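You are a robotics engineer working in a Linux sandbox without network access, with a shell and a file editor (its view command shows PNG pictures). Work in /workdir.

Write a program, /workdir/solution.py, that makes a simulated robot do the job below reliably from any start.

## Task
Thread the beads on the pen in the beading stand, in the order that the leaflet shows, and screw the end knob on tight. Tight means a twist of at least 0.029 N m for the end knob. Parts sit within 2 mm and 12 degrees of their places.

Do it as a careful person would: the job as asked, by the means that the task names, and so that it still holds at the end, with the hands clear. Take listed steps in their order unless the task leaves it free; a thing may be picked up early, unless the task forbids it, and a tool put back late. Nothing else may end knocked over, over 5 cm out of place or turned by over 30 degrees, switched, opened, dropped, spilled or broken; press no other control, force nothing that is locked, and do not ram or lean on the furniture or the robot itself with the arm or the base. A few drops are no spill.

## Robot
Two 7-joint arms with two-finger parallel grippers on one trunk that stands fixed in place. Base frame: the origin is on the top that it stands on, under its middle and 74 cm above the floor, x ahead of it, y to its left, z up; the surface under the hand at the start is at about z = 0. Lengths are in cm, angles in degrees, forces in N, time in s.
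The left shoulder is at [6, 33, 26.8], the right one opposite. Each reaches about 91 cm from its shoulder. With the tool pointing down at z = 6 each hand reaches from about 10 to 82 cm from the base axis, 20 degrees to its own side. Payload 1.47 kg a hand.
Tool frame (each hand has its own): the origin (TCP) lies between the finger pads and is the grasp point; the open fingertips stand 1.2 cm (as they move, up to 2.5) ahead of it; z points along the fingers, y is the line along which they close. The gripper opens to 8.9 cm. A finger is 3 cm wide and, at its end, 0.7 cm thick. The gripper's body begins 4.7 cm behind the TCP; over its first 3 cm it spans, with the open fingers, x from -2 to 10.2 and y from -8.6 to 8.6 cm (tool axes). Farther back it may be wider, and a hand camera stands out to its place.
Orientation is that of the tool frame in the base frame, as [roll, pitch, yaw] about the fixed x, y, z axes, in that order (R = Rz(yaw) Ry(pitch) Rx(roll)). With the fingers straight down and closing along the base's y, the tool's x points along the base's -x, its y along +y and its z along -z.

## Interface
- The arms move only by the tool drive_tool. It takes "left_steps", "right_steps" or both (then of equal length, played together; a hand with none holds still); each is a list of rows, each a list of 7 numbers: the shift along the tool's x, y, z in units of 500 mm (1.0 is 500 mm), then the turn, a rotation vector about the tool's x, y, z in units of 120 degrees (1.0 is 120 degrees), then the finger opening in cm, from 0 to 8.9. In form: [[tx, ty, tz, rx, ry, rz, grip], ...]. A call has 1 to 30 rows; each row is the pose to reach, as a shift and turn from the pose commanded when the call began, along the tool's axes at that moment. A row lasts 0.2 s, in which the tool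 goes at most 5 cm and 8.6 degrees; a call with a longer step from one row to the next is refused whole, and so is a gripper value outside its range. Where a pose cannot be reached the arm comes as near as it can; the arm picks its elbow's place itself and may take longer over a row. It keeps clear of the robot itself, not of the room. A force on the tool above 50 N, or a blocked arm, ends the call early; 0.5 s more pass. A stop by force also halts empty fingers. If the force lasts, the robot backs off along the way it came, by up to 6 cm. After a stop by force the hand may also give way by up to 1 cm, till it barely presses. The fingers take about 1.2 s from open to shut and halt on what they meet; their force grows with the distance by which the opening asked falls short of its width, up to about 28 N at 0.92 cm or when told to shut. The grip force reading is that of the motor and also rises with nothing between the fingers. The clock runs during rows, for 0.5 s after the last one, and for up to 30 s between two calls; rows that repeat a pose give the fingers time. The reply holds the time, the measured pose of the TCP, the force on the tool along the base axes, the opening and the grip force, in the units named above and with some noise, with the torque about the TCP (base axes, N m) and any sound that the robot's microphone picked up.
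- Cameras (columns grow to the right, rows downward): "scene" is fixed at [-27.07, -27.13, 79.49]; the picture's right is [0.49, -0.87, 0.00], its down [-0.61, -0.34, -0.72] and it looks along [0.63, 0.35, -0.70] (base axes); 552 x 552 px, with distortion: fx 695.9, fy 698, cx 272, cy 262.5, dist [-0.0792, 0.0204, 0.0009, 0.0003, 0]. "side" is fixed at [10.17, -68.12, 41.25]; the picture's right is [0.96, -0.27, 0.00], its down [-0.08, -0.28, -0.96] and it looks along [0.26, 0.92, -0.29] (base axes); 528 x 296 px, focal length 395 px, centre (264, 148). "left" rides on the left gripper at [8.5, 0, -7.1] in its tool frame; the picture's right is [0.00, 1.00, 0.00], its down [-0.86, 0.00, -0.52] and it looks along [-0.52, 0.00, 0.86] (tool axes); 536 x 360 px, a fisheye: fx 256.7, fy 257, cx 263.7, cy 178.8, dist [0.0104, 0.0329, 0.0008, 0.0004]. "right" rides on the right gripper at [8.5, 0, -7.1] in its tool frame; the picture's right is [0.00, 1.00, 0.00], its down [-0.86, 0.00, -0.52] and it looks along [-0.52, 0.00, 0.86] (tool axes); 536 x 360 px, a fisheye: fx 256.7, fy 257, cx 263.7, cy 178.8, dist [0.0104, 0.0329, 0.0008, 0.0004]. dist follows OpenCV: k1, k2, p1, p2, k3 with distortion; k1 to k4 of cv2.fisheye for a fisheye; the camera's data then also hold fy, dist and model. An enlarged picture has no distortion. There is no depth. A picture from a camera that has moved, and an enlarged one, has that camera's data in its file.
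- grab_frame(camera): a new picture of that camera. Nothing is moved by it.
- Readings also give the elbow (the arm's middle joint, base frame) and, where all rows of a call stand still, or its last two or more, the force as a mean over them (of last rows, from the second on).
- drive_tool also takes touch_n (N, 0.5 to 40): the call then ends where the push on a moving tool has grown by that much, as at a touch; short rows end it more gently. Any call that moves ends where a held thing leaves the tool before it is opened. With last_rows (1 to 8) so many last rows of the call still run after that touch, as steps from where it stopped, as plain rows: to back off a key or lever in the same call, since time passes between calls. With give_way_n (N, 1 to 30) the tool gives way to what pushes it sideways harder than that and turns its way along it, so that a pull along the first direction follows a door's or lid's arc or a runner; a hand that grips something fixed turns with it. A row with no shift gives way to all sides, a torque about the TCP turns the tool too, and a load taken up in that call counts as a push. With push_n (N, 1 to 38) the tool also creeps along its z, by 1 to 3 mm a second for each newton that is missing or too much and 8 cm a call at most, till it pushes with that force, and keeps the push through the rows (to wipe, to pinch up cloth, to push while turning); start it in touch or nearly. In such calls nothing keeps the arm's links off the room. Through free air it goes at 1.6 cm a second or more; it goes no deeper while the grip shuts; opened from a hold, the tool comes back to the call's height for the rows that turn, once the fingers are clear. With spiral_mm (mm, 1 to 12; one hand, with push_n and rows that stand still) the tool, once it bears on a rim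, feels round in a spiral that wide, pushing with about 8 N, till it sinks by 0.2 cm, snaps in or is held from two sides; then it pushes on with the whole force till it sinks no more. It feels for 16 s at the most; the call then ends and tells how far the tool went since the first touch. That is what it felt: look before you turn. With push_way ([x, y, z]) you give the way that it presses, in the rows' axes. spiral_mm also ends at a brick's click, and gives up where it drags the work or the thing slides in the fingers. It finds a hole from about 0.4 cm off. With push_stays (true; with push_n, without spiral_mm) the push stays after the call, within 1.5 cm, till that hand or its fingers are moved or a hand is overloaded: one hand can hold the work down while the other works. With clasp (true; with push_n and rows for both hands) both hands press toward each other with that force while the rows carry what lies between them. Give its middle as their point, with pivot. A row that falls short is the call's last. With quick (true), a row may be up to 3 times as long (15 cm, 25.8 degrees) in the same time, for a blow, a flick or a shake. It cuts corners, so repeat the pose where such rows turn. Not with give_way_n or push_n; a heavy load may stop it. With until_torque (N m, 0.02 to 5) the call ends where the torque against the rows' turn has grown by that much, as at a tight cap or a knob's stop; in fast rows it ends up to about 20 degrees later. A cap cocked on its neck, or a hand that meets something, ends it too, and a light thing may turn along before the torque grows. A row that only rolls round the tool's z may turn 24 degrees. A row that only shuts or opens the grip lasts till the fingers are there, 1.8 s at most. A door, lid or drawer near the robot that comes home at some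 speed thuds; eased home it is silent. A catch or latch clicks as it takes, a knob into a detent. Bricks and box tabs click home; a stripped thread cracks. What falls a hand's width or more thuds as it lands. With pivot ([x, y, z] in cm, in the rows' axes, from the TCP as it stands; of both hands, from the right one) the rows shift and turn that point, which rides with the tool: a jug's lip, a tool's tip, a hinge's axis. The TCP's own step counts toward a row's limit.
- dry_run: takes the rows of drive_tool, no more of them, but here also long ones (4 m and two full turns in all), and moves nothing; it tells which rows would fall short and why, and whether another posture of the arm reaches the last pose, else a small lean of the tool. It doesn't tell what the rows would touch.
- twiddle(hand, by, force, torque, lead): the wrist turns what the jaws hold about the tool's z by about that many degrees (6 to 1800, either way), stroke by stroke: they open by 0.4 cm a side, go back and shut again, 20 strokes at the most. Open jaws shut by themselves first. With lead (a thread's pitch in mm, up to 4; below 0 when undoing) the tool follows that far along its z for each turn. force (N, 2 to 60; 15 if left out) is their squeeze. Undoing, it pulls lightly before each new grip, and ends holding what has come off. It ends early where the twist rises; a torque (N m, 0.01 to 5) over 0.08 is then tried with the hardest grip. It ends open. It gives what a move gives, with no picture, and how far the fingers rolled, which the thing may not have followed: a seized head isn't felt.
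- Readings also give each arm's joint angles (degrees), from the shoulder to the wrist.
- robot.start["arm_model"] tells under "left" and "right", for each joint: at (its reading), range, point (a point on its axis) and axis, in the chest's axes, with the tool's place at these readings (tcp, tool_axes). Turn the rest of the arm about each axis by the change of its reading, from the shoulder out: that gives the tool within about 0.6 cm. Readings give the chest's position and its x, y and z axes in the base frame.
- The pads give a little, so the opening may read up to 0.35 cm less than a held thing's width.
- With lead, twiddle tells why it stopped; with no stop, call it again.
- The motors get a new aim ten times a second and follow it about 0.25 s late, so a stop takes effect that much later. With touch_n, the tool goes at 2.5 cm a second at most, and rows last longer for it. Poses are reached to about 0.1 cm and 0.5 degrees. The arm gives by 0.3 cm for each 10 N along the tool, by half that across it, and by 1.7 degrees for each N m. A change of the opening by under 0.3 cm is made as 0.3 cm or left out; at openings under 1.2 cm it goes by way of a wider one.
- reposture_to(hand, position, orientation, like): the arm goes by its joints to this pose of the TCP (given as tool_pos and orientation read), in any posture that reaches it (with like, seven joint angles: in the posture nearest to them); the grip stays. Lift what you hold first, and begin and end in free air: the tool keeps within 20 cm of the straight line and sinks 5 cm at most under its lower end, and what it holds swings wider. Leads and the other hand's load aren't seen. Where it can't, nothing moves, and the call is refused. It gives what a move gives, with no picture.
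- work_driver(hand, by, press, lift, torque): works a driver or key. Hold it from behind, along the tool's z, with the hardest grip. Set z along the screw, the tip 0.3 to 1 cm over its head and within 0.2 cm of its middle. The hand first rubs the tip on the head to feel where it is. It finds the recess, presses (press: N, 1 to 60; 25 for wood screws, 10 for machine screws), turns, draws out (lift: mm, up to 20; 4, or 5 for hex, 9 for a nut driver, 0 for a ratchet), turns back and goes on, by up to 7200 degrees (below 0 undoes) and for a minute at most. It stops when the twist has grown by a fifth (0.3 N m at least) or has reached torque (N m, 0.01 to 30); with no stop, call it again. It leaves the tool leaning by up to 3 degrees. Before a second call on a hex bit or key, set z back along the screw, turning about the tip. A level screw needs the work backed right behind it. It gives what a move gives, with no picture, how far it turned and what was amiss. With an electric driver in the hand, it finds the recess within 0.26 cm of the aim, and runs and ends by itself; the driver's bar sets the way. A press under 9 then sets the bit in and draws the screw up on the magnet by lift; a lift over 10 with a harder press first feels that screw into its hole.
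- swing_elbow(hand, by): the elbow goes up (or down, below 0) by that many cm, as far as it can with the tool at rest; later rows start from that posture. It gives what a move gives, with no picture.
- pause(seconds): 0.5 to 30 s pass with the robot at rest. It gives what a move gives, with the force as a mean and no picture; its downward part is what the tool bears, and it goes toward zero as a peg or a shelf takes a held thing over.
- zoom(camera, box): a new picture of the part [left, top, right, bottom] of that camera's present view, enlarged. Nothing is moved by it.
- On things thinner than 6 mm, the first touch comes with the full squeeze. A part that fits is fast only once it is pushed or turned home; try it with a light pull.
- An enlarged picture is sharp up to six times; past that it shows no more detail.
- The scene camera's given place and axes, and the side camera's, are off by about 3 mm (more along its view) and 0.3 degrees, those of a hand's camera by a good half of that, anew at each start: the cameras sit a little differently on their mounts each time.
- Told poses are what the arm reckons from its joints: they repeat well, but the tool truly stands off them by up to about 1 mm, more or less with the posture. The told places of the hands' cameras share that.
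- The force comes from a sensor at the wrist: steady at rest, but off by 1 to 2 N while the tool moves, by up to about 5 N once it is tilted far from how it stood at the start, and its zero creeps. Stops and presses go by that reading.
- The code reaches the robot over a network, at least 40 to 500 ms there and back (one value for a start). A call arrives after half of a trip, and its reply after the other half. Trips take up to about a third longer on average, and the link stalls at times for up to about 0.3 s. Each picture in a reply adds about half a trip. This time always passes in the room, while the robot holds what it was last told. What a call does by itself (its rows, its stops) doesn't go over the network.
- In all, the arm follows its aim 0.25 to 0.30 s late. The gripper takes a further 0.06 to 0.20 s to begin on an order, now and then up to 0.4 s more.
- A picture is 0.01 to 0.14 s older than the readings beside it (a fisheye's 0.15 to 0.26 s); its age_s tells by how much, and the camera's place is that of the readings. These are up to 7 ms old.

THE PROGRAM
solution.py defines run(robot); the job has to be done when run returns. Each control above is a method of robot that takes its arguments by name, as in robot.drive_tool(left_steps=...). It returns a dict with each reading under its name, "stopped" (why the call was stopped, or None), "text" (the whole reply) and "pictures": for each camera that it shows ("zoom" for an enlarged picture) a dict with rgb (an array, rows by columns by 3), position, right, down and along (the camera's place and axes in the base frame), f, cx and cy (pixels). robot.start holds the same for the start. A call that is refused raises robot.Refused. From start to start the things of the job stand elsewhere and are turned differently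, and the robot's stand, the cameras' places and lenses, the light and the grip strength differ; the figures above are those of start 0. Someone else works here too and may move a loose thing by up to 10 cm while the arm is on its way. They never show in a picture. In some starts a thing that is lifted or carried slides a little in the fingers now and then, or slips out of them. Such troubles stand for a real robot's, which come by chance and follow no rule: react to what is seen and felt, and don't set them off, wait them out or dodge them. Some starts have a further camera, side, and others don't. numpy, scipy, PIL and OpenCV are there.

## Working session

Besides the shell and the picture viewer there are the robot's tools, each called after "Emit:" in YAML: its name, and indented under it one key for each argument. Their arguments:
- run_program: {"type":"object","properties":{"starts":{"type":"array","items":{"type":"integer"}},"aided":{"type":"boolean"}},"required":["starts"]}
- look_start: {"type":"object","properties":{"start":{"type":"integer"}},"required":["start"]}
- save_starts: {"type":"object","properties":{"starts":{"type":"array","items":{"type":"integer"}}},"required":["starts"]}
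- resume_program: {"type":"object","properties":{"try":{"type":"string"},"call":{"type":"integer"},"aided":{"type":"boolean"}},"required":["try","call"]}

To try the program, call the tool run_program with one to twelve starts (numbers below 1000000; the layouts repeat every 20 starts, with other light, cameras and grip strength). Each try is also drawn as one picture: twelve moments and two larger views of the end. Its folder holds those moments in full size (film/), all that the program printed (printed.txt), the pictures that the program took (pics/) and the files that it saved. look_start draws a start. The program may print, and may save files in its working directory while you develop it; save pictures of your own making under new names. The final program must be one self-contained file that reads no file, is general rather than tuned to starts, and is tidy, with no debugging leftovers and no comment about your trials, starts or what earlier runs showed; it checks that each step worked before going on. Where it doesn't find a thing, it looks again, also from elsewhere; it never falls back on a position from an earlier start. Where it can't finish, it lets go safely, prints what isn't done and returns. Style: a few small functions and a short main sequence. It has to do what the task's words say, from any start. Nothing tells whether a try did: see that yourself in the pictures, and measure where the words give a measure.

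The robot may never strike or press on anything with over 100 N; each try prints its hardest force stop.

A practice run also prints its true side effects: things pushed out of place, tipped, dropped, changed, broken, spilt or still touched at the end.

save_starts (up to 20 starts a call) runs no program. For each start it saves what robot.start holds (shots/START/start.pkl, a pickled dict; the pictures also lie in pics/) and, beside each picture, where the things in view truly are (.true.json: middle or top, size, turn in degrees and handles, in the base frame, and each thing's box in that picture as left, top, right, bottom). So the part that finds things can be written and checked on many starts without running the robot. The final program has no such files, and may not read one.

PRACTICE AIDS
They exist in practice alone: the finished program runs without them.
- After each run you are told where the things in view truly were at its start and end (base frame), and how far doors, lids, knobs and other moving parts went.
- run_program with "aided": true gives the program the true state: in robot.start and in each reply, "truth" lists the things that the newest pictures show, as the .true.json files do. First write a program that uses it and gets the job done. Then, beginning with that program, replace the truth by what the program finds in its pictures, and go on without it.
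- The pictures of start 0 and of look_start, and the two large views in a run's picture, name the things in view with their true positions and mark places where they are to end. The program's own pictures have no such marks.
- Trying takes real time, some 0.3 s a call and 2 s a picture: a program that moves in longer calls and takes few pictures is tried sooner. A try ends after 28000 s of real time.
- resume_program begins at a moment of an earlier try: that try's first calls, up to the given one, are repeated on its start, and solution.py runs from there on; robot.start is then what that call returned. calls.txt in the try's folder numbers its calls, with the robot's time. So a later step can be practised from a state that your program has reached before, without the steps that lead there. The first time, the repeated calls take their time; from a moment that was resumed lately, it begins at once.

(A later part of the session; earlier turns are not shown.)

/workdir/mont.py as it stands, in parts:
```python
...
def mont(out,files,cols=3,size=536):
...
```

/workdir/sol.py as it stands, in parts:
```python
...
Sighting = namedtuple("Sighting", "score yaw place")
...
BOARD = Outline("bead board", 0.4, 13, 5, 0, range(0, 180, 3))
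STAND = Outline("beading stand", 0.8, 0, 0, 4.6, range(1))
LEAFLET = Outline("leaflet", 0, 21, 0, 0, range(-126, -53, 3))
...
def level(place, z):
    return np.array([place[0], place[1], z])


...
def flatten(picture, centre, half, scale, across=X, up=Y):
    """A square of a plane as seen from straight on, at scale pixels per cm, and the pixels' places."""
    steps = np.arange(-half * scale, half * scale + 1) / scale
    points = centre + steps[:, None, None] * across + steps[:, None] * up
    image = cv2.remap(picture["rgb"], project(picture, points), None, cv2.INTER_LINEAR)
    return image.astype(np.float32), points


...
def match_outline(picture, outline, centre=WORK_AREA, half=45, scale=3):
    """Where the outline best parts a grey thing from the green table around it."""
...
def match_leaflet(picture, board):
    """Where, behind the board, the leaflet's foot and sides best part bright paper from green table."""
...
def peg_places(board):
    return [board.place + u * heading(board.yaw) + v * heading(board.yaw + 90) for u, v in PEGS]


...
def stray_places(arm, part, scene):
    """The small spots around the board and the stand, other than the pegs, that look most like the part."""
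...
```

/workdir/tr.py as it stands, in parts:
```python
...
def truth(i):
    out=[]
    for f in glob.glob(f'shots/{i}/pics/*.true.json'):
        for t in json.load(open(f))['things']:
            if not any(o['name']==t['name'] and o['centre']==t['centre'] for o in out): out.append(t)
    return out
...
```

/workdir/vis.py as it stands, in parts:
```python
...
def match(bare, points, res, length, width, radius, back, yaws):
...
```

```bash
cd /workdir && awk '{t=$2; if (t>400 && t<620) printf "%s:%s:%s ", $1,$2,substr($4,1,5)}' runs/050_start643/calls.txt; echo; ls runs/050_start643/pics/*.png | sed 's/.*\///' | sort -n | tr '\n' ' '; cat mont.py; cat runs/050_start643/pics/1005_zoom.json
```

```text
292:401.4:drive 293:402.4:drive 294:403.7:drive 295:404.7:drive 296:405.8:drive 297:405.9:zoom 298:407.1:drive 299:409.3:drive 300:410.9:repos 301:411.0:grab_ 302:411.7:zoom 303:413.0:drive 304:413.1:dry_r 305:416.4:drive 306:417.8:drive 307:417.9:zoom 308:419.5:drive 309:419.6:zoom 310:420.9:drive 311:422.5:drive 312:425.8:drive 313:427.9:drive 314:429.3:drive 315:431.1:drive 316:433.0:drive 317:433.1:dry_r 318:435.8:drive 319:437.0:drive 320:437.1:zoom 321:438.7:drive 322:438.8:zoom 323:440.1:drive 324:440.8:zoom 325:443.6:drive 326:445.6:drive 327:446.9:drive 328:448.1:drive 329:449.2:drive 330:450.2:drive 331:450.4:zoom 332:451.6:drive 333:453.8:drive 334:455.3:repos 335:455.4:grab_ 336:456.1:zoom 337:457.2:drive 338:457.3:dry_r 339:460.4:drive 340:461.8:drive 341:461.9:zoom 342:463.2:drive 343:463.4:zoom 344:464.7:drive 345:466.6:drive 346:467.5:drive 347:467.6:dry_r 348:469.0:drive 349:470.5:drive 350:470.6:zoom 351:472.1:drive 352:472.2:zoom 353:473.5:drive 354:475.5:drive 355:476.3:drive 356:476.4:dry_r 357:477.9:drive 358:479.3:drive 359:479.4:zoom 360:480.7:drive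 361:480.9:zoom 362:482.2:drive 363:483.8:drive 364:486.9:drive 365:488.9:drive 366:490.4:drive 367:492.2:drive 368:494.1:drive 369:494.2:dry_r 370:495.7:drive 371:497.0:drive 372:497.1:zoom 373:498.6:drive 374:498.7:zoom 375:500.0:drive 376:500.6:dry_r 377:503.5:drive 378:504.5:drive 379:505.6:drive 380:515.0:drive 381:516.2:drive 382:518.3:drive 383:519.1:drive 384:519.2:dry_r 385:522.7:drive 386:524.1:drive 387:524.4:zoom 388:526.1:drive 389:526.2:zoom 390:527.5:drive 391:528.5:drive 392:537.4:drive 393:539.3:repos 394:539.4:grab_ 395:540.1:zoom 396:541.7:drive 397:541.8:dry_r 398:544.9:drive 399:546.4:drive 400:546.5:zoom 401:548.0:drive 402:548.2:zoom 403:549.5:drive 404:551.5:drive 405:552.3:drive 406:552.4:dry_r 407:553.9:drive 408:555.3:drive 409:555.4:zoom 410:556.9:drive 411:557.0:zoom 412:558.5:drive 413:560.4:drive 414:561.2:drive 415:561.4:dry_r 416:562.6:drive 417:564.0:drive 418:564.2:zoom 419:565.5:drive 420:565.6:zoom 421:566.9:drive 422:568.8:drive 423:569.7:drive 424:569.8:dry_r 425:571.2:drive 426:572.7:drive 427:572.8:zoom 428:574.3:drive 429:574.4:zoom 430:575.8:drive 431:577.7:drive 432:579.7:drive 433:581.8:repos 434:581.9:grab_ 435:582.6:zoom 436:584.3:drive 437:584.4:dry_r 438:587.4:drive 439:588.7:drive 440:588.8:zoom 441:590.5:drive 442:590.7:zoom 443:592.0:drive 444:593.1:drive 445:601.2:drive 446:601.3:dry_r 447:602.5:drive 448:603.8:drive 449:603.9:zoom 450:605.6:drive 451:605.8:zoom 452:607.1:drive 453:608.1:drive 454:616.1:drive 455:616.2:dry_r 456:617.5:drive 457:618.7:drive 458:618.8:zoom 
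000_left.png 000_right.png 000_scene.png 000_side.png 001_left.png 002_right.png 010_left.png 014_zoom.png 020_zoom.png 022_zoom.png 028_zoom.png 030_zoom.png 035_left.png 036_zoom.png 042_zoom.png 045_zoom.png 059_zoom.png 061_zoom.png 063_zoom.png 072_zoom.png 077_left.png 078_zoom.png 084_zoom.png 087_zoom.png 100_zoom.png 102_zoom.png 105_zoom.png 113_zoom.png 118_left.png 119_zoom.png 125_zoom.png 127_zoom.png 140_zoom.png 142_zoom.png 144_zoom.png 152_zoom.png 157_left.png 158_zoom.png 163_zoom.png 165_zoom.png 178_zoom.png 180_zoom.png 182_zoom.png 190_zoom.png 195_left.png 196_zoom.png 201_zoom.png 203_zoom.png 216_zoom.png 218_zoom.png 220_zoom.png 228_zoom.png 232_left.png 233_zoom.png 239_zoom.png 241_zoom.png 253_zoom.png 255_zoom.png 257_zoom.png 265_zoom.png 269_left.png 270_zoom.png 275_zoom.png 277_zoom.png 289_zoom.png 291_zoom.png 294_zoom.png 301_zoom.png 305_left.png 306_zoom.png 312_zoom.png 314_zoom.png 326_zoom.png 328_zoom.png 330_zoom.png 337_zoom.png 341_left.png 342_zoom.png 348_zoom.png 350_zoom.png 361_zoom.png 364_zoom.png 366_zoom.png 373_zoom.png 377_left.png 378_zoom.png 384_zoom.png 386_zoom.png 393_zoom.png 395_zoom.png 402_zoom.png 404_zoom.png 416_zoom.png 418_zoom.png 432_zoom.png 434_zoom.png 439_left.png 440_zoom.png 446_zoom.png 448_zoom.png 455_zoom.png 457_zoom.png 464_zoom.png 466_zoom.png 473_zoom.png 476_zoom.png 481_left.png 482_zoom.png 487_zoom.png 489_zoom.png 496_zoom.png 499_zoom.png 506_zoom.png 508_zoom.png 515_zoom.png 517_zoom.png 523_left.png 524_zoom.png 529_zoom.png 531_zoom.png 538_zoom.png 540_zoom.png 547_zoom.png 550_zoom.png 557_zoom.png 559_zoom.png 564_left.png 565_zoom.png 570_zoom.png 572_zoom.png 580_zoom.png 582_zoom.png 589_zoom.png 591_zoom.png 599_zoom.png 601_zoom.png 606_left.png 609_left.png 610_zoom.png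 615_zoom.png 617_zoom.png 624_zoom.png 626_zoom.png 634_zoom.png 636_zoom.png 643_zoom.png 645_zoom.png 650_left.png 653_left.png 654_zoom.png 659_zoom.png 661_zoom.png 669_zoom.png 671_zoom.png 678_zoom.png 680_zoom.png 687_zoom.png 689_zoom.png 695_left.png 696_zoom.png 701_zoom.png 703_zoom.png 710_zoom.png 712_zoom.png 719_zoom.png 721_zoom.png 728_zoom.png 730_zoom.png 735_left.png 736_zoom.png 742_zoom.png 744_zoom.png 751_zoom.png 753_zoom.png 760_zoom.png 762_zoom.png 770_zoom.png 772_zoom.png 781_right.png 786_zoom.png 788_zoom.png 793_zoom.png 795_zoom.png 799_right.png 800_zoom.png 806_zoom.png 808_zoom.png 815_zoom.png 817_zoom.png 824_zoom.png 826_zoom.png 833_zoom.png 835_zoom.png 840_right.png 841_zoom.png 846_zoom.png 848_zoom.png 856_zoom.png 858_zoom.png 865_zoom.png 867_zoom.png 874_zoom.png 876_zoom.png 881_right.png 882_zoom.png 888_zoom.png 890_zoom.png 897_zoom.png 899_zoom.png 906_zoom.png 908_zoom.png 915_zoom.png 917_zoom.png 922_right.png 923_zoom.png 928_zoom.png 930_zoom.png 938_zoom.png 940_zoom.png 947_zoom.png 949_zoom.png 956_zoom.png 958_zoom.png 963_right.png 964_zoom.png 969_zoom.png 971_zoom.png 979_zoom.png 981_zoom.png 988_zoom.png 990_zoom.png 997_zoom.png 999_zoom.png 1004_right.png 1005_zoom.png 1010_zoom.png 1012_zoom.png 1019_zoom.png 1021_zoom.png 1028_zoom.png 1030_zoom.png 1038_zoom.png 1040_zoom.png 1045_right.png 1046_zoom.png 1051_zoom.png 1053_zoom.png 1060_zoom.png 1062_zoom.png 1069_zoom.png 1071_zoom.png 1078_zoom.png 1080_zoom.png 1086_right.png 1087_zoom.png 1092_zoom.png 1094_zoom.png 1101_zoom.png 1103_zoom.png 1110_zoom.png 1112_zoom.png 1119_zoom.png 1121_zoom.png import sys,cv2,numpy as np,os
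def mont(out,files,cols=3,size=536):
    ims=[]
    for f in files:
        im=cv2.imread(f) if isinstance(f,str) else f
        s=size/max(im.shape[:2]); im=cv2.resize(im,None,fx=s,fy=s,interpolation=cv2.INTER_AREA if s<1 else cv2.INTER_CUBIC)
        c=np.zeros((size,size,3),np.uint8); c[:im.shape[0],:im.shape[1]]=im[:size,:size]
        if isinstance(f,str): cv2.putText(c,os.path.basename(f)[:-4],(4,16),0,0.5,(0,255,255),1)
        ims.append(c)
    while len(ims)%cols: ims.append(np.zeros((size,size,3),np.uint8))
    cv2.imwrite(out,np.vstack([np.hstack(ims[i:i+cols]) for i in range(0,len(ims),cols)]))
if __name__=='__main__': mont(sys.argv[1],sys.argv[4:],int(sys.argv[2]),int(sys.argv[3]))
{"position": [38.47, 11.91, 48.98], "right": [0.4244, -0.9054, 0.002], "down": [-0.7761, -0.3626, 0.5159], "along": [-0.4664, -0.2205, -0.8567], "f": 408.0, "cx": 267.0, "cy": 379.2, "age_s": 0.23}
```

```bash
cd /workdir && P=runs/050_start643/pics; python3 mont.py v/m643a.png 5 300 $P/{342,348,350,361,364,366,373,378,384,386,393,395,402,404,416,418,432,434,440,446}_zoom.png
```

```text
(no output)
```

View /workdir/v/m643a.png

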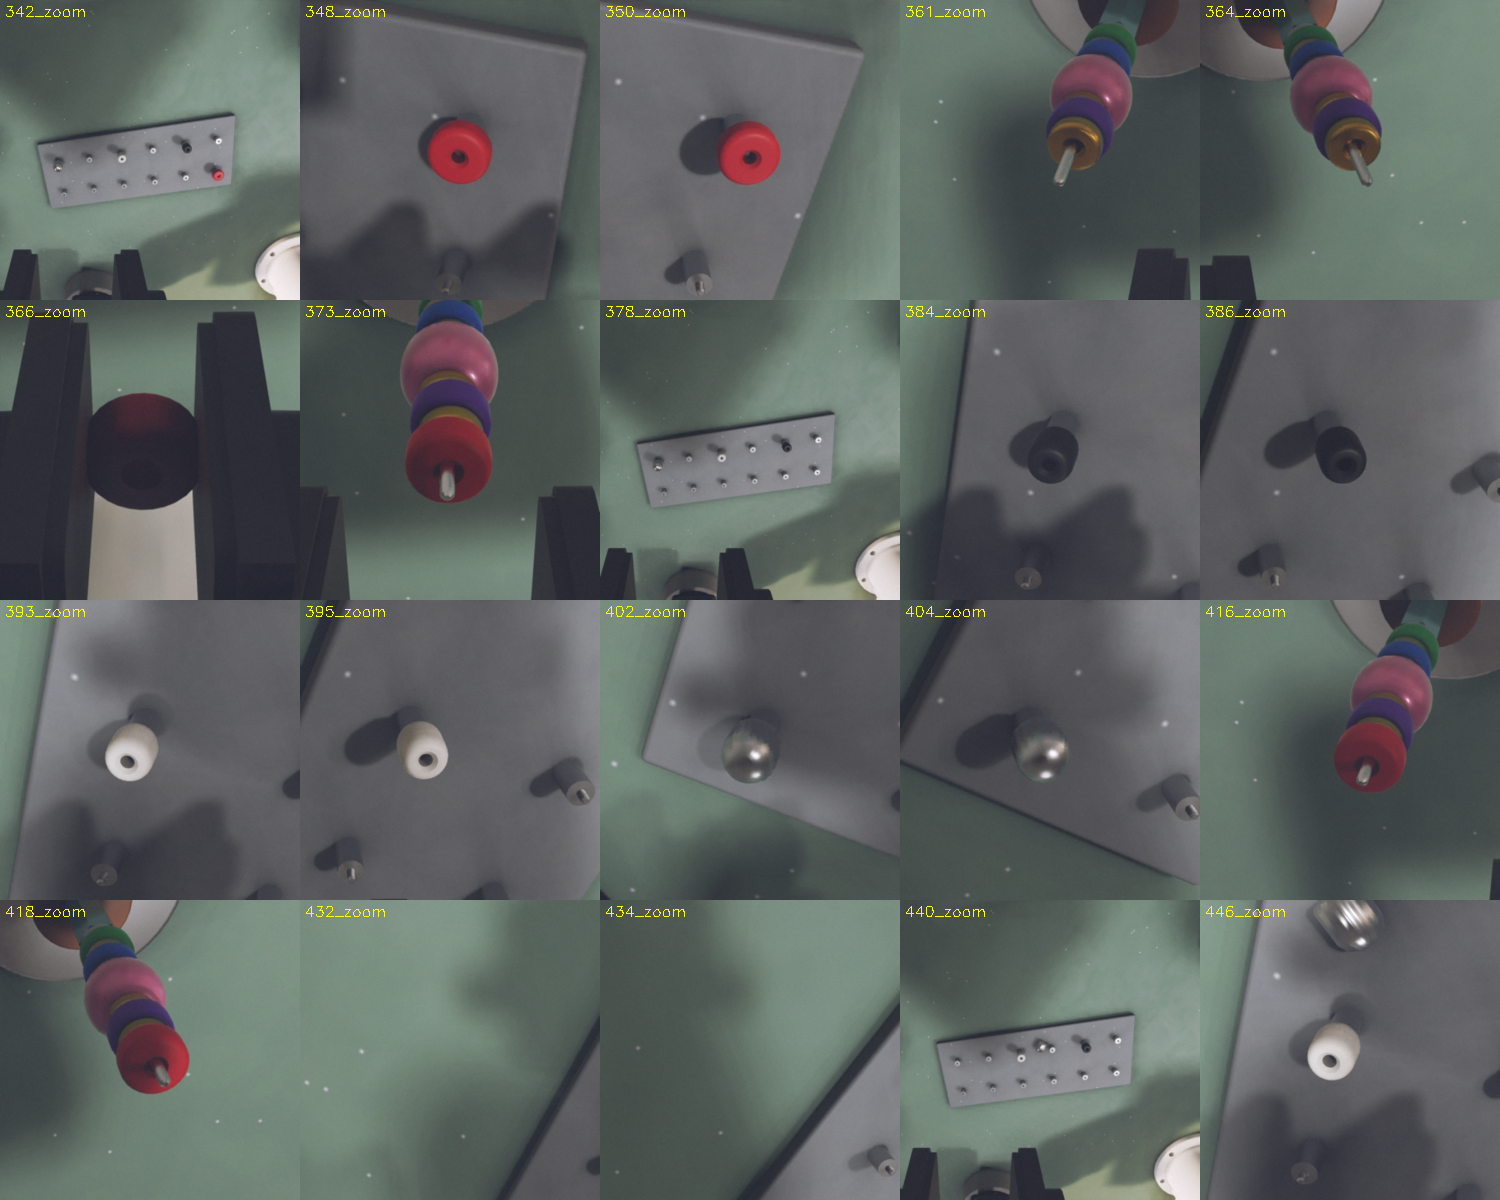

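```bash
cd /workdir && P=runs/050_start643/pics; python3 mont.py v/m643b.png 6 256 $P/{482,487,489,496,499,506,508,515,517,565,570,572,580,582,589,591,599,601,654,659,661,669,671,678,680,687,689,736,742,744,751,753,760,762,770,772}_zoom.png
```

```text
(no output)
```

View /workdir/v/m643b.png

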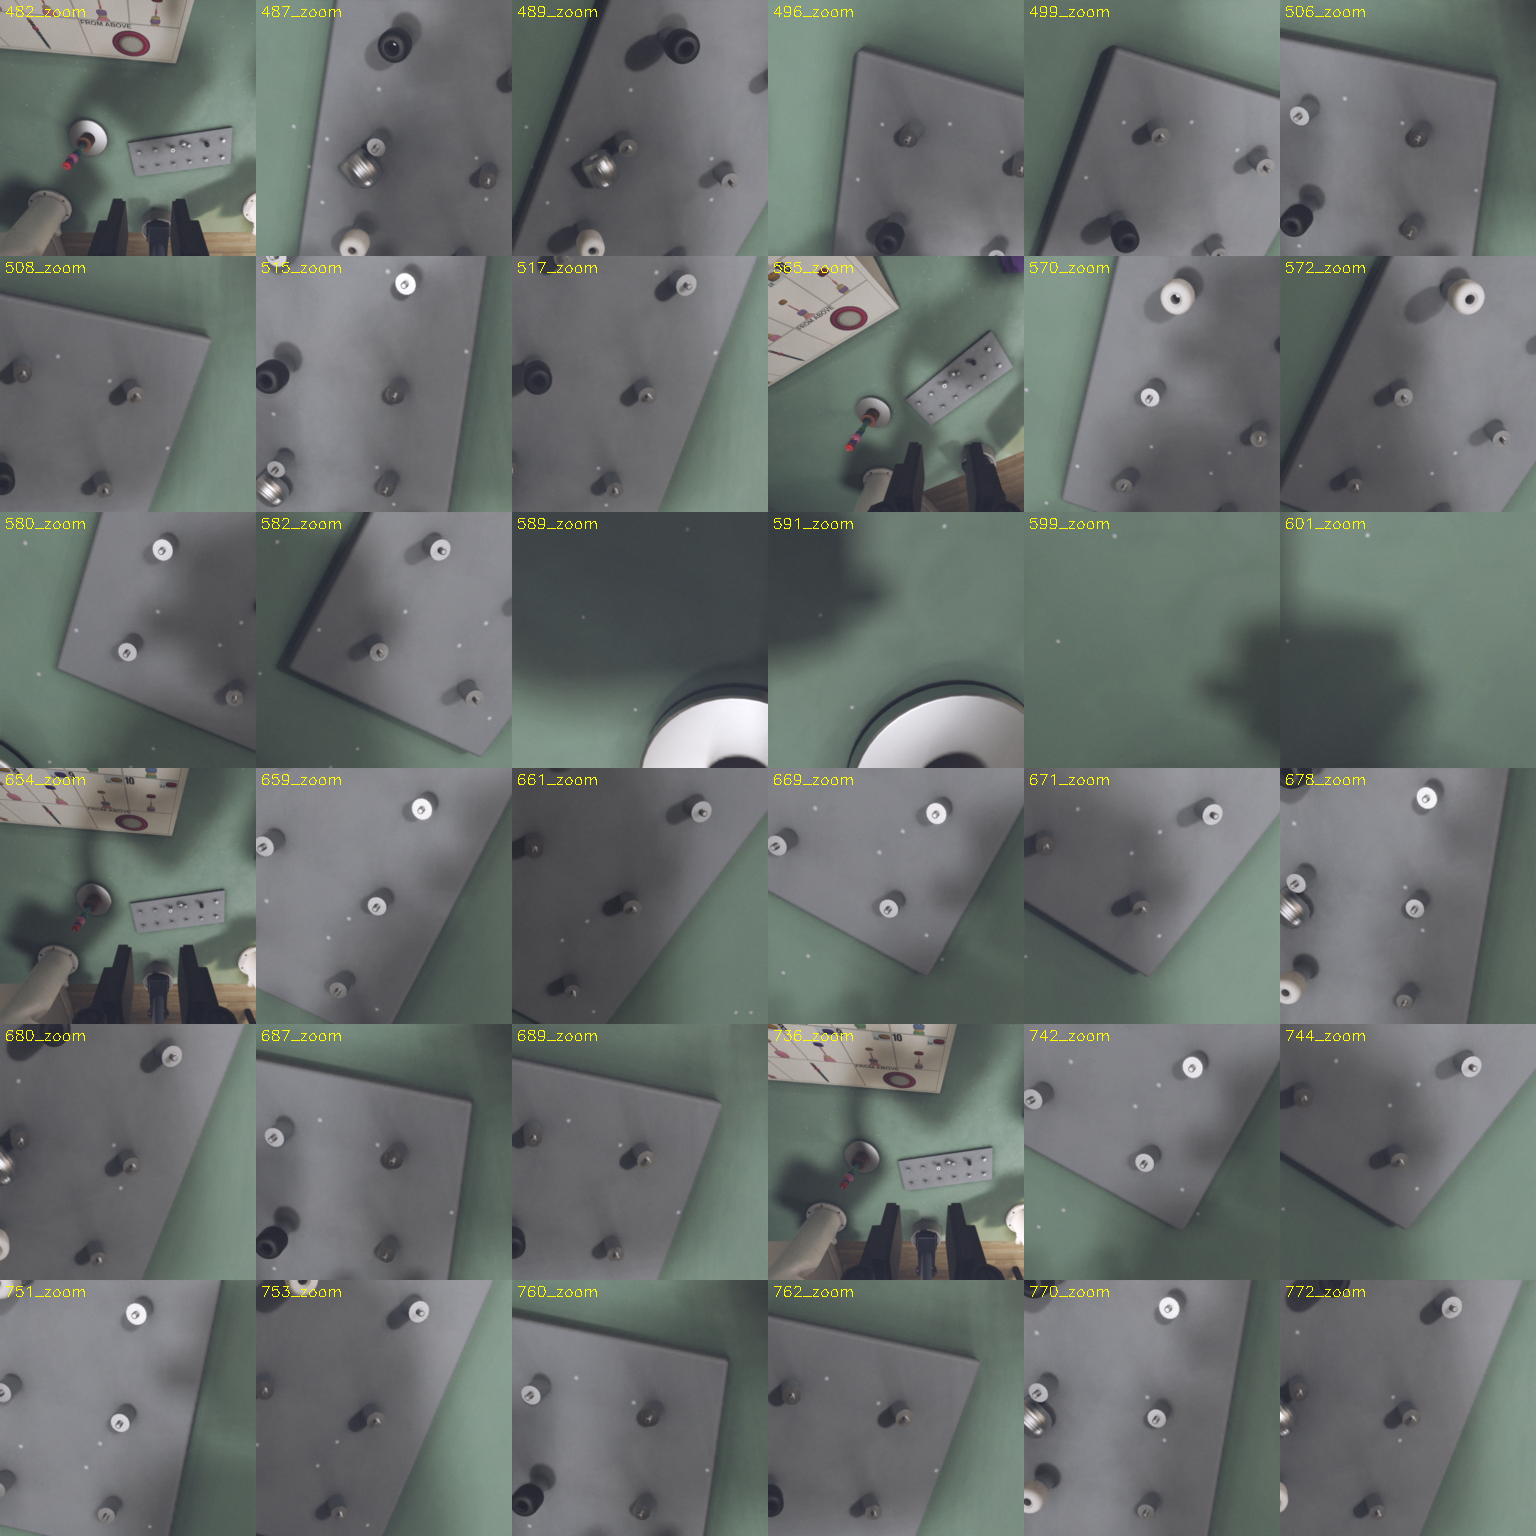

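```bash
cd /workdir && cat runs/050_start643/pics/481_left.json; echo; cat > t50.py <<'E'
import json,cv2,numpy as np,sys
from sol import *
import sol
np.set_printoptions(suppress=True,precision=2,linewidth=200)
P='runs/050_start643/pics/'
def load(n):
    d=json.load(open(P+n+'.json')); d={k:(np.array(v) if isinstance(v,list) else v) for k,v in d.items()}
    d['rgb']=cv2.imread(P+n+'.png')[:,:,::-1].copy(); return d
ims=[]
for f,z in (('481_left','482_zoom'),('564_left','565_zoom'),('653_left','654_zoom'),('735_left','736_zoom'),('840_right','841_zoom'),('922_right','923_zoom')):
    p=load(f); scene={o:match_outline(p,o) for o in (BOARD,STAND)}; scene[LEAFLET]=match_leaflet(p,scene[BOARD])
    print(f,scene[BOARD])
    picture=load(z)
    middle = level(scene[BOARD].place + scene[STAND].place, 2) / 2
    image, points = flatten(picture, middle, 32, 8)
    contrast = norm(np.log(image + 8) - np.log(cv2.medianBlur(np.uint8(image), 31) + 8.0), axis=2)
    blobs = cv2.GaussianBlur(contrast, (0, 0), 3) - cv2.GaussianBlur(contrast, (0, 0), 8)
    spots = points[(blobs == cv2.dilate(blobs, np.ones((9, 9)))) & (blobs > 0.05) & (points[..., 0] > 4)]
    pegs = [(*(peg + (peg - picture["position"]) / 25)[:2], 0.8) for peg in peg_places(scene[BOARD])]
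    c=np.array([24,-5.7,1]); im,_=flatten(picture,c,16,16); im=np.uint8(im)[:,:,::-1].copy()
    px=lambda q:tuple(int(v) for v in ((q[1]-c[1]+16)*16,(q[0]-c[0]+16)*16))
    for g in pegs: cv2.circle(im,px(g),13,(0,255,0),1)
    for s in spots:
        cv2.circle(im,px(s),2,(0,0,255),-1)
    cv2.circle(im,px([26.7,-5.9]),2,(255,0,0),-1)
    ims.append(im)
from mont import mont
mont('v/m643c.png',ims,3,513)
E
python3 t50.py
```

```text
{"position": [44.34, 2.38, 47.98], "right": [0.0021, -1.0, 0.0035], "down": [-0.8554, 0.0001, 0.5179], "along": [-0.5179, -0.0041, -0.8554], "f": 256.7, "cx": 263.7, "cy": 178.8, "fy": 257.0, "dist": [0.0104, 0.0329, 0.0008, 0.0004], "model": "fisheye", "age_s": 0.174}
481_left Sighting(score=np.float32(0.90837795), yaw=99, place=array([24.  , -5.67,  0.4 ]))
564_left Sighting(score=np.float32(0.91289437), yaw=99, place=array([24.33, -5.67,  0.4 ]))
653_left Sighting(score=np.float32(0.93522537), yaw=99, place=array([24.  , -5.67,  0.4 ]))
735_left Sighting(score=np.float32(0.93902797), yaw=99, place=array([24.  , -5.67,  0.4 ]))
840_right Sighting(score=np.float32(0.87530106), yaw=99, place=array([24.  , -5.33,  0.4 ]))
922_right Sighting(score=np.float32(0.8977809), yaw=99, place=array([24.  , -5.33,  0.4 ]))
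```

View /workdir/v/m643c.png

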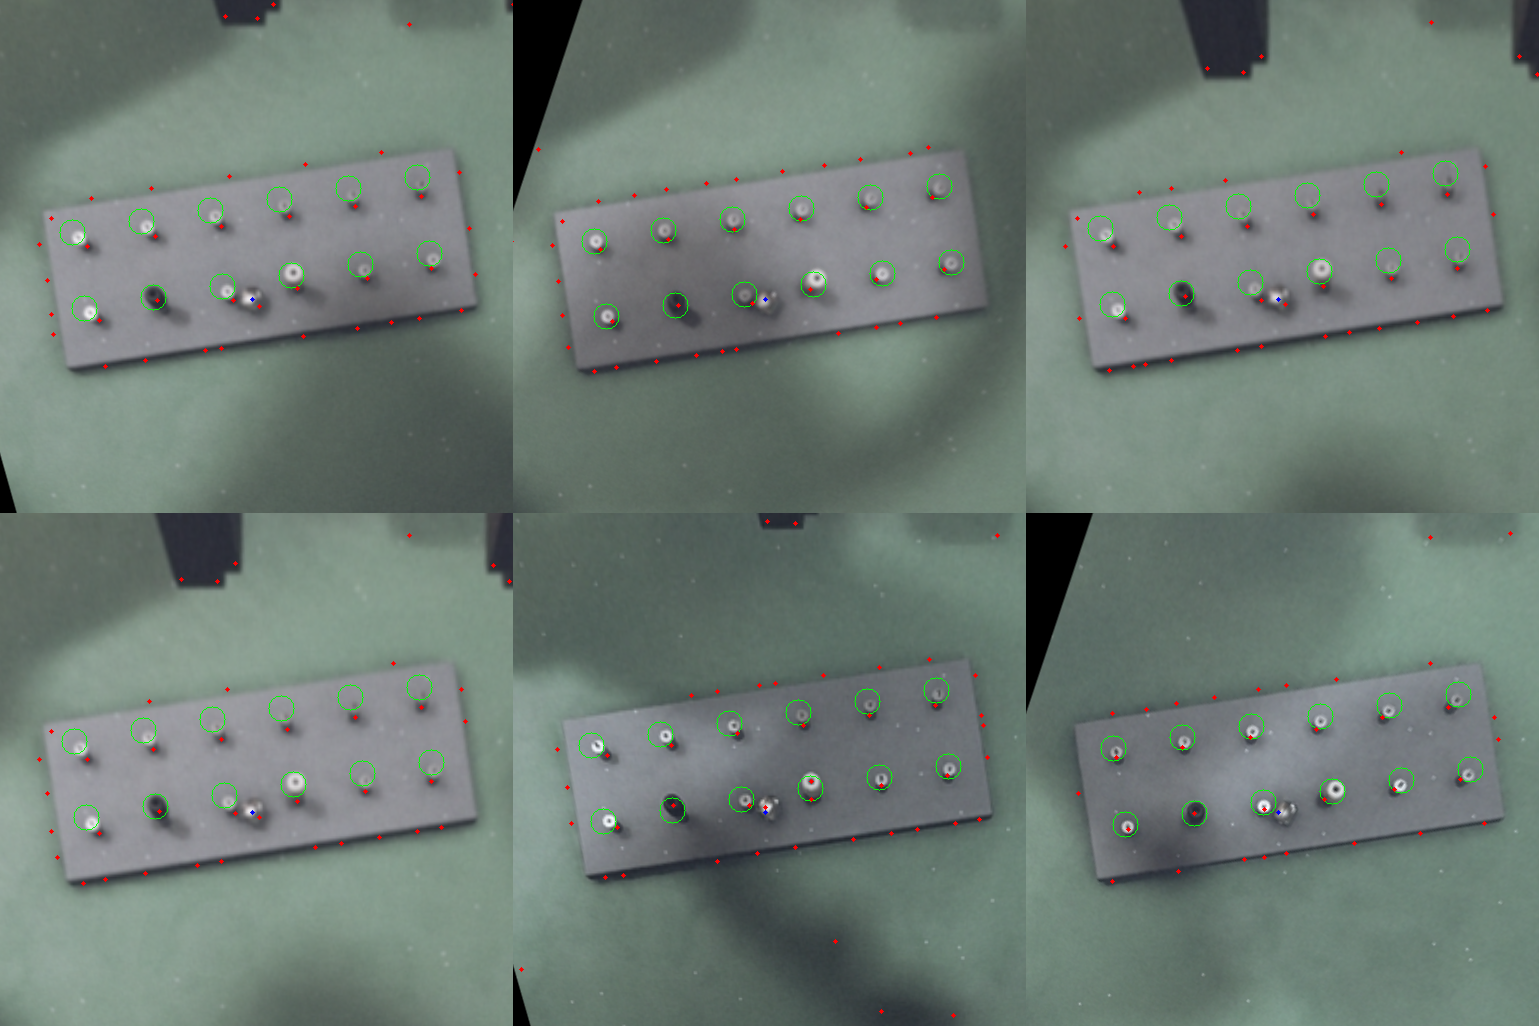

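```bash
cd /workdir && ls -d runs/*/z/*stray_places*.pkl | awk -F/ '{print $2}' | uniq -c; cat t30.py; cat shim_full.py; cat cfg.json
```

```text
      5 029_start201
      2 029_start213
      5 029_start214
      2 029_start215
      4 029_start216
      4 029_start218
      1 030_start201
      6 030_start213
      1 030_start214
      1 030_start215
      2 030_start216
      2 030_start218
     13 031_start205
     10 031_start209
     15 031_start210
      7 031_start211
      9 031_start213
     10 031_start214
      1 032_start309
      1 032_start310
      4 032_start311
      3 032_start312
      1 032_start313
      8 033_start305
      8 033_start311
      8 033_start314
      1 033_start315
      2 033_start316
      1 033_start318
      1 036_start404
      8 038_start500
      4 038_start501
      6 038_start502
      3 038_start503
      1 038_start506
      4 038_start507
      1 038_start508
      4 038_start517
      8 038_start519
      9 039_start502
      1 039_start523
      1 039_start525
      2 048_start627
      1 049_start631
import glob,pickle,re,sys,numpy as np
import sol as S
from multiprocessing import Pool
np.set_printoptions(suppress=True,precision=2,linewidth=200)
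def one(d):
    L=open(d+'/log.txt').read().split('\n'); out=[]
    for i,l in enumerate(L):
        m=re.match(r'  inspect  (.*?) \[(.*?)\] = (.*)',l)
        if not m: continue
        pics=[re.search(r'pic (\S+)',x)[1] for x in L[max(0,i-8):i] if 'pic z' in x and '_inspect ' in x][-2:]
        P=[pickle.load(open(f'{d}/{p}.pkl','rb')) for p in pics]; g=np.array(m[2].split(),float)
        sc={o.name:sum(S.likeness(p,o,S.on_peg(g,o),0.6,g)[0] for p in P)/2 for o in {*S.BEADS,S.KNOB,S.SPARE}}
        own=sc.pop(m[1]); b=max(sc,key=sc.get)
        fs=re.search(r'= \(([\d.]+)',[x for x in L[i-3:i] if 'fit_shape' in x][-1])[1]
        out.append((d[5:],m[1],round(own,2),round(own-sc[b],3),b,float(fs),m[3]!='None'))
    return out
if __name__=='__main__':
    R=sum(Pool(8).map(one,sorted(sum((glob.glob(a) for a in sys.argv[1:]),[]))),[])
    pickle.dump(R,open('t30.pkl','wb'))
    for n in sorted({r[1] for r in R}):
        A=[r for r in R if r[1]==n and r[6]]; B=[r for r in R if r[1]==n and not r[6]]
        print(n,'accepted margins',np.sort([r[3] for r in A])[:8],'fit',np.sort([r[5] for r in A])[:4],'| rejected',np.sort([r[3] for r in B])[::-1][:8],'fit',np.sort([r[5] for r in B])[::-1][:4])
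import sys; sys.path.insert(0,'/workdir')
import importlib, dev, numpy as np, json
importlib.reload(dev)
CFG=json.load(open('/workdir/cfg.json'))
def main(S,robot,log,st):
    globals().update({k:v for k,v in S.items() if not k.startswith('__') and k!='run'})
    rng=np.random.default_rng(int(abs(robot.start['left_tool_pos'][0])*100)+CFG['seed'])
    import os; left=dict(CFG['drops'].get(os.getcwd()[-3:],{'end knob':1})); real=S['set_on_rod']
    def drop(arm,part,scene):
        way=level(scene[STAND].place,24)-arm.place; a=arm.place+way*rng.uniform(0,0.5)+rng.normal(0,1.5,3)*[1,1,0]
        pitch=-rng.uniform(*CFG['pitch']); arm.move(a,pitch=pitch)
        poses=arm.line(arm.pose,arm.pose+np.r_[3*way/norm(way),0,0],0.75,6); arm.grip=part.shape.width+1.2
        arm.drive(arm.rows(poses)); arm.set_grip(0); arm.move(arm.place,pitch=0); log('DROP',part.name,a,round(pitch))
    def wrapped(arm,part,hold,top,scene):
        if left.get(part.name,0): left[part.name]-=1; drop(arm,part,scene)
        return real(arm,part,hold,top,scene)
    S['set_on_rod']=wrapped
    sp=S['stray_places']
    def told(arm,part,scene):
        P=sp(arm,part,scene); key={'end knob':'knob','pink ball':'ball','gold spacer':'spacer'}.get(part.name,'disc')
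        for q in [q for q in st['truth'] or [] if key in q['name'] and q['centre'][2]<2.42]: log('TRUE',q,'rank',[i for i,p in enumerate(P) if norm((p-q['centre'])[:2])<1])
        return P
    S['stray_places']=told
    S['run'](robot)
def run(robot): dev.run(robot,main)
{"seed":4,"pitch":[15,45],"drops":{"523":{"purple disc":1},"525":{"gold spacer":1}}}
```

```bash
cd /workdir && nproc && grep -n -B12 -A8 -m1 "_stray_places" runs/038_start500/log.txt | cut -c1-260; python3 - <<'E'
import pickle,glob
p=pickle.load(open(sorted(glob.glob('/workdir/runs/038_start500/z/*stray_places.pkl'))[0],'rb'))
print(p.keys()); print(p['truth'][:30] if p['truth'] else None)
E
```

```text
2
694-    #408 drive l t599.7 [26.7, -9.3, 13.24] [180.0, 0.0, -68.9] F [-0.4, 0.1, 0.5] Tz -0.02 op 2.68 j [ 58   7   6 125  -1  48  -4]  
695-    pic z/099_inspect ([ 22.93 -10.68   2.9 ] 45)
696-    #410 drive l t601.5 [22.85, -10.64, 13.23] [-179.9, 0.0, -68.9] F [-0.8, -0.1, -0.1] Tz -0.02 op 2.68 j [ 61   7   8 126  -1  48   1]  
697-  fit_shape ( ) CAP [ 22.93 -10.68   2.9 ] (0.700 0.700 0.700) = (0.141 [ 23.16 -10.9    2.02])
698-  inspect  end knob [ 22.93 -10.68   2.9 ] = None
699-    #411 drive l t603.7 [22.9, -10.67, 24.09] [-179.9, -0.1, -68.9] F [-0.5, 0.0, 0.0] Tz -0.02 op 2.68 j [ 60  -1   9 116   0  65   0]  
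700-    #412 drive l t606.1 [34.19, 8.26, 40.91] [180.0, -0.1, -68.9] F [-1.0, 0.0, 0.0] Tz -0.02 op 2.68 j [ 48 -18  -5 105  -2  92 -26]  
701-    #413 repos l t608.5 [34.16, 8.23, 40.97] [-180.0, 0.0, 0.2] F [-0.9, -0.3, -0.3] Tz -0.02 op 2.68 j [ 50 -18  -7 105  -2  93  44]  
702-    pic z/100_survey ()
703-  match_outline  bead board = (0.909 108 [22.    0.33  0.4 ])
704-  match_outline  beading stand = (0.855 0 [23.   22.67  0.8 ])
705-  match_leaflet  (0.909 108 [22.    0.33  0.4 ]) = (0.990 -96 [42.   27.33  0.  ])
706:    pic z/101_stray_places ([22.5 11.5  1. ] 130)
707-  stray_places  end knob  = ([16.45  9.56  1.  ] [20.84 -2.14  1.  ] [27.69 -8.71  1.  ] [22.13 -6.28  1.  ])
708-TRUE {'name': 'end knob', 'centre': [-5.2, 18.4, 0.7], 'size': [1.3, 1.3, 1.4], 'yaw': -49.0, 'tilt': 127, 'foot_top_z': [-0.5, 1.8]} rank []
709-    #416 drive l t611.8 [34.16, 8.24, 40.96] [-180.0, 0.0, 0.1] F [-0.9, -0.1, -0.3] Tz -0.02 op 2.2 j [ 50 -18  -7 105  -2  93  44]  
710-  reachable  [ 16.45   9.56   5.   -95.96   0.  ]  = True
711-    #418 drive l t616.4 [16.41, 9.58, 24.03] [-180.0, 0.2, -96.0] F [-0.6, 0.0, 0.2] Tz -0.02 op 2.2 j [ 76 -45  -8 152  -6  74 -24]  
712-  hover  [16.45  9.56  5.  ]  = True
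713-    #419 drive l t617.8 [10.51, 10.19, 20.49] [-180.0, -0.3, -95.9] F [-0.4, -0.2, -0.1] Tz -0.02 op 2.2 j [ 80 -51  -1 160  -1  70 -16]  
714-    pic z/102_inspect_stray ([16.45  9.56  1.  ] 45)
dict_keys(['position', 'right', 'down', 'along', 'f', 'cx', 'cy', 'age_s', 'rgb', 'args', 'p', 'R', 'truth', 'err', 'op'])
[{'name': 'beadable pen', 'centre': [23.0, 22.5, 9.2], 'size': [1.1, 1.3, 15.6], 'yaw': -90.0, 'tilt': 0, 'foot_top_z': [1.4, 17.0]}, {'name': 'disc bead', 'centre': [23.0, 22.5, 9.8], 'size': [1.5, 1.5, 0.8], 'yaw': 127.0, 'tilt': 0, 'foot_top_z': [9.4, 10.1]}, {'name': 'spacer bead', 'centre': [23.0, 22.5, 10.4], 'size': [1.2, 1.2, 0.5], 'yaw': 173.0, 'tilt': 0, 'foot_top_z': [10.1, 10.6]}, {'name': 'disc bead', 'centre': [23.0, 22.5, 11.0], 'size': [1.5, 1.5, 0.8], 'yaw': 129.0, 'tilt': 0, 'foot_top_z': [10.6, 11.4]}, {'name': 'spacer bead', 'centre': [23.0, 22.5, 11.6], 'size': [1.2, 1.2, 0.5], 'yaw': 96.0, 'tilt': 0, 'foot_top_z': [11.4, 11.9]}, {'name': 'glitter ball bead', 'centre': [23.0, 22.5, 12.8], 'size': [2.1, 2.1, 1.8], 'yaw': 128.0, 'tilt': 0, 'foot_top_z': [11.8, 13.7]}, {'name': 'spacer bead', 'centre': [23.0, 22.5, 14.0], 'size': [1.2, 1.2, 0.5], 'yaw': 128.0, 'tilt': 0, 'foot_top_z': [13.7, 14.2]}, {'name': 'disc bead', 'centre': [23.0, 22.4, 14.6], 'size': [1.5, 1.5, 0.8], 'yaw': 124.0, 'tilt': 0, 'foot_top_z': [14.2, 15.0]}, {'name': 'spacer bead', 'centre': [23.0, 22.5, 15.2], 'size': [1.2, 1.2, 0.5], 'yaw': 137.0, 'tilt': 0, 'foot_top_z': [14.9, 15.5]}, {'name': 'disc bead', 'centre': [23.0, 22.5, 15.8], 'size': [1.5, 1.5, 0.8], 'yaw': 140.0, 'tilt': 0, 'foot_top_z': [15.4, 16.2]}, {'name': 'end knob', 'centre': [-5.2, 18.4, 0.7], 'size': [1.3, 1.3, 1.4], 'yaw': -49.0, 'tilt': 127, 'foot_top_z': [-0.5, 1.8]}, {'name': 'barrel bead',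 'centre': [23.6, 2.8, 2.9], 'size': [1.1, 1.1, 1.3], 'yaw': 107.0, 'tilt': 0, 'foot_top_z': [2.2, 3.5]}, {'name': 'beading leaflet', 'centre': [51.8, 26.1, 13.3], 'size': [42.0, 19.3, 26.5], 'yaw': -96.0, 'tilt': 0, 'foot_top_z': [0.0, 26.5]}, {'name': 'barrel bead', 'centre': [26.1, -5.2, 2.9], 'size': [1.1, 1.1, 1.3], 'yaw': 107.0, 'tilt': 0, 'foot_top_z': [2.2, 3.5]}, {'name': 'bead board', 'centre': [22.1, 0.2, 1.3], 'size': [26.0, 10.0, 2.6], 'yaw': -73.0, 'tilt': 0, 'foot_top_z': [0.0, 2.6]}, {'name': 'beading stand', 'centre': [23.0, 22.5, 2.6], 'size': [9.2, 9.2, 5.2], 'yaw': -90.0, 'tilt': 0, 'foot_top_z': [0.0, 5.2]}]
```

```bash
cd /workdir && cat > t51.py <<'E'
"""Builds the set of stray searches with truth."""
import glob,pickle,re,json,numpy as np,cv2
import sol as S
parts={p.name:p for p in S.BEADS+[S.KNOB]}
def sight(l):
    m=re.search(r'= \(([-\d.]+) ([-\d.]+) \[(.*?)\]',l); return S.Sighting(float(m[1]),float(m[2]),np.array(m[3].split(),float))
D=[]
for d in sorted({f.split('/z/')[0] for f in glob.glob('runs/*/z/*stray_places.pkl')}):
    scene={}; first=None; part=None; surveys=[]
    for l in open(d+'/log.txt'):
        l=l.strip()
        if l.startswith('match_outline  bead board') and sight(l).score>.6: scene['B']=sight(l)
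        elif l.startswith('match_outline  beading stand') and sight(l).score>.6: scene['S']=sight(l)
        elif l.startswith('match_leaflet') and sight(l).score>.4: scene['L']=sight(l)
        elif l.startswith('pic') and '_survey' in l: surveys.append(d+'/'+l.split()[1]+'.pkl')
        elif l.startswith('pic') and '_stray_places' in l: pic=d+'/'+l.split()[1]+'.pkl'
        elif l.startswith('stray_places '):
            name=re.match(r'stray_places +(.*?) +=',l)[1]
            p=pickle.load(open(pic,'rb'))
            key={'end knob':'knob','pink ball':'ball','gold spacer':'spacer'}.get(name,'disc')
            T=[q['centre'] for q in p['truth'] or [] if key in q['name'] and q['centre'][2]<2.42]
            if T and len(scene)==3: D.append(dict(pic=pic,part=name,scene={k:tuple(v) for k,v in scene.items()},true=T,surveys=list(surveys)))
P='runs/050_start643/pics/'
def load(n):
    d=json.load(open(P+n+'.json')); d={k:(np.array(v) if isinstance(v,list) else v) for k,v in d.items()}
    d['rgb']=cv2.imread(P+n+'.png')[:,:,::-1].copy(); pickle.dump(d,open(f'v/643_{n}.pkl','wb')); return d
load('377_left');load('781_right')
for f,z in (('481_left','482_zoom'),('564_left','565_zoom'),('653_left','654_zoom'),('735_left','736_zoom'),('840_right','841_zoom'),('922_right','923_zoom'),('1004_right','1005_zoom'),('1086_right','1087_zoom')):
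    p=load(f); load(z); B=S.match_outline(p,S.BOARD)
    D.append(dict(pic=f'v/643_{z}.pkl',part='end knob',scene=dict(B=tuple(B),S=(1,0,np.array([28,17.5,.8])),L=tuple(S.match_leaflet(p,B))),true=[[26.7,-5.9,1.6]],surveys=['v/643_377_left.pkl',f'v/643_{f}.pkl']))
pickle.dump(D,open('t51.pkl','wb'))
import collections
print(len(D)); print(collections.Counter((d['pic'].split('/z')[0][5:],d['part'],tuple(d['true'][0])) for d in D))
E
python3 t51.py
```

```text
192
Counter({('033_start311', 'end knob', (12.7, 24.9, 0.7)): 8, ('038_start500', 'end knob', (-5.2, 18.4, 0.7)): 8, ('038_start519', 'red disc', (8.4, -1.3, 0.7)): 8, ('033_start314', 'end knob', (30.8, -30.3, 0.6)): 7, ('030_start213', 'end knob', (28.6, 8.4, 1.7)): 6, ('031_start209', 'pink ball', (37.2, 49.4, 1.0)): 6, ('031_start210', 'pink ball', (1.7, 27.1, 0.9)): 6, ('031_start210', 'end knob', (27.7, 10.1, 2.0)): 6, ('031_start214', 'green disc', (26.4, -13.3, 1.4)): 6, ('033_start305', 'end knob', (9.6, 2.4, 0.6)): 5, ('029_start201', 'end knob', (29.3, 14.4, 0.6)): 4, ('029_start214', 'end knob', (39.5, 8.7, 0.6)): 4, ('029_start216', 'end knob', (16.9, 4.7, 2.0)): 4, ('029_start218', 'end knob', (28.4, 13.7, 0.6)): 4, ('032_start311', 'end knob', (10.9, 20.6, 0.6)): 4, ('031_start213', 'end knob', (23.0, 14.6, 2.0)): 3, ('038_start501', 'end knob', (19.8, 6.1, 1.6)): 3, ('038_start517', 'pink ball', (23.8, -15.4, 0.9)): 3, ('039_start502', 'end knob', (34.5, 22.5, 0.6)): 3, ('031_start205', 'green disc', (17.1, 5.0, 0.4)): 2, ('031_start205', 'end knob', (26.0, 23.6, 0.6)): 2, ('031_start213', 'end knob', (18.1, -14.8, 0.6)): 2, ('033_start305', 'end knob', (20.8, 14.8, 1.6)): 2, ('033_start316', 'end knob', (20.4, -3.5, 1.6)): 2, ('038_start503', 'blue disc', (27.3, -2.3, 1.4)): 2, ('038_start507', 'end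 knob', (37.9, 12.8, 0.6)): 2, ('038_start507', 'end knob', (39.9, -0.9, 0.6)): 2, ('048_start627', 'end knob', (24.5, 2.0, 0.7)): 2, ('029_start201', 'end knob', (29.5, 2.1, 0.6)): 1, ('029_start213', 'end knob', (29.8, 13.9, 0.6)): 1, ('029_start213', 'end knob', (35.2, 12.0, 0.7)): 1, ('029_start215', 'end knob', (8.7, 14.9, 0.6)): 1, ('029_start215', 'end knob', (15.1, 15.7, 0.7)): 1, ('030_start201', 'end knob', (22.4, 5.8, 0.7)): 1, ('030_start214', 'end knob', (41.5, -1.0, 0.9)): 1, ('030_start215', 'end knob', (25.8, 9.8, 2.1)): 1, ('030_start216', 'end knob', (25.2, 5.4, 0.6)): 1, ('030_start216', 'end knob', (13.4, -15.6, 0.6)): 1, ('030_start218', 'end knob', (32.4, 19.3, 0.6)): 1, ('030_start218', 'end knob', (34.3, -11.8, 0.6)): 1, ('031_start205', 'green disc', (17.0, 5.1, 0.4)): 1, ('031_start205', 'green disc', (17.1, 5.2, 0.4)): 1, ('031_start205', 'gold spacer', (21.4, 22.6, 0.6)): 1, ('031_start205', 'gold spacer', (15.2, 12.0, 0.6)): 1, ('031_start205', 'gold spacer', (15.2, 12.1, 0.6)): 1, ('031_start205', 'gold spacer', (15.2, 12.2, 0.6)): 1, ('031_start205', 'pink ball', (24.1, 23.6, 0.9)): 1, ('031_start205', 'pink ball', (24.0, 23.5, 0.9)): 1, ('031_start205', 'pink ball', (23.9, 23.6, 0.9)): 1, ('031_start209', 'green disc', (33.0, -3.1, 0.4)): 1, ('031_start209', 'gold spacer', (29.8, 5.9, 0.3)): 1, ('031_start209', 'end knob', (16.9, 5.8, 1.6)): 1, ('031_start209', 'end knob', (27.0, 9.4, 0.6)): 1, ('031_start210', 'green disc', (27.4, -9.8, 1.4)): 1, ('031_start210', 'gold spacer', (17.8, 4.2, 0.3)): 1, ('031_start210', 'gold spacer', (16.5, 3.5, 0.3)): 1, ('031_start211', 'green disc', (36.6, -19.2, 0.4)): 1, ('031_start211', 'gold spacer', (21.7, -6.7, 1.3)): 1, ('031_start211', 'pink ball', (15.9, 18.0, 1.0)): 1, ('031_start211', 'pink ball',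 (15.8, 17.9, 1.0)): 1, ('031_start211', 'pink ball', (15.9, 17.7, 1.0)): 1, ('031_start211', 'end knob', (42.3, 15.2, 0.6)): 1, ('031_start211', 'end knob', (31.6, -14.2, 0.6)): 1, ('031_start213', 'green disc', (32.2, -3.7, 1.4)): 1, ('031_start213', 'gold spacer', (24.6, 11.0, 0.3)): 1, ('031_start213', 'pink ball', (28.2, 4.2, 2.0)): 1, ('031_start213', 'pink ball', (18.5, -14.4, 1.0)): 1, ('031_start214', 'gold spacer', (26.8, -5.2, 1.3)): 1, ('031_start214', 'pink ball', (31.9, -2.6, 1.9)): 1, ('031_start214', 'end knob', (28.6, 1.7, 0.6)): 1, ('031_start214', 'end knob', (31.5, -27.6, 0.6)): 1, ('032_start309', 'end knob', (25.1, 13.5, 0.6)): 1, ('032_start310', 'end knob', (40.6, 3.9, 0.6)): 1, ('032_start312', 'end knob', (17.6, -3.4, 0.7)): 1, ('032_start312', 'end knob', (13.3, 10.8, 0.6)): 1, ('032_start313', 'end knob', (29.4, 4.0, 1.6)): 1, ('033_start305', 'end knob', (9.3, 2.5, 0.7)): 1, ('033_start314', 'end knob', (30.0, -3.1, 1.6)): 1, ('033_start315', 'end knob', (20.8, 9.6, 0.6)): 1, ('033_start318', 'end knob', (35.2, 12.8, 1.6)): 1, ('038_start501', 'end knob', (17.6, -17.2, 0.6)): 1, ('038_start502', 'end knob', (19.6, 22.0, 0.7)): 1, ('038_start502', 'end knob', (28.5, -5.4, 0.6)): 1, ('038_start503', 'blue disc', (31.9, -1.1, 0.7)): 1, ('038_start506', 'gold spacer', (30.8, 15.2, 0.3)): 1, ('038_start508', 'end knob', (28.4, 15.0, 0.6)): 1, ('038_start517', 'pink ball', (14.9, 8.0, 0.9)): 1, ('039_start502', 'pink ball', (28.2, -6.2, 0.9)): 1, ('039_start502', 'pink ball', (28.4, 4.7, 1.9)): 1, ('039_start502', 'pink ball', (28.1, -5.4, 0.9)): 1, ('039_start502', 'pink ball', (29.6, -4.1, 0.9)): 1, ('039_start502', 'pink ball', (29.7, -3.5, 0.9)): 1, ('039_start502', 'end knob', (30.1, -2.8, 0.6)): 1, ('039_start523', 'purple disc', (43.6, 3.1,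 0.7)): 1, ('039_start525', 'gold spacer', (25.2, 27.9, 0.3)): 1, ('049_start631', 'end knob', (37.2, -6.8, 0.6)): 1, ('_482_zoom.pkl', 'end knob', (26.7, -5.9, 1.6)): 1, ('_565_zoom.pkl', 'end knob', (26.7, -5.9, 1.6)): 1, ('_654_zoom.pkl', 'end knob', (26.7, -5.9, 1.6)): 1, ('_736_zoom.pkl', 'end knob', (26.7, -5.9, 1.6)): 1, ('_841_zoom.pkl', 'end knob', (26.7, -5.9, 1.6)): 1, ('_923_zoom.pkl', 'end knob', (26.7, -5.9, 1.6)): 1, ('_1005_zoom.pkl', 'end knob', (26.7, -5.9, 1.6)): 1, ('_1087_zoom.pkl', 'end knob', (26.7, -5.9, 1.6)): 1})
```

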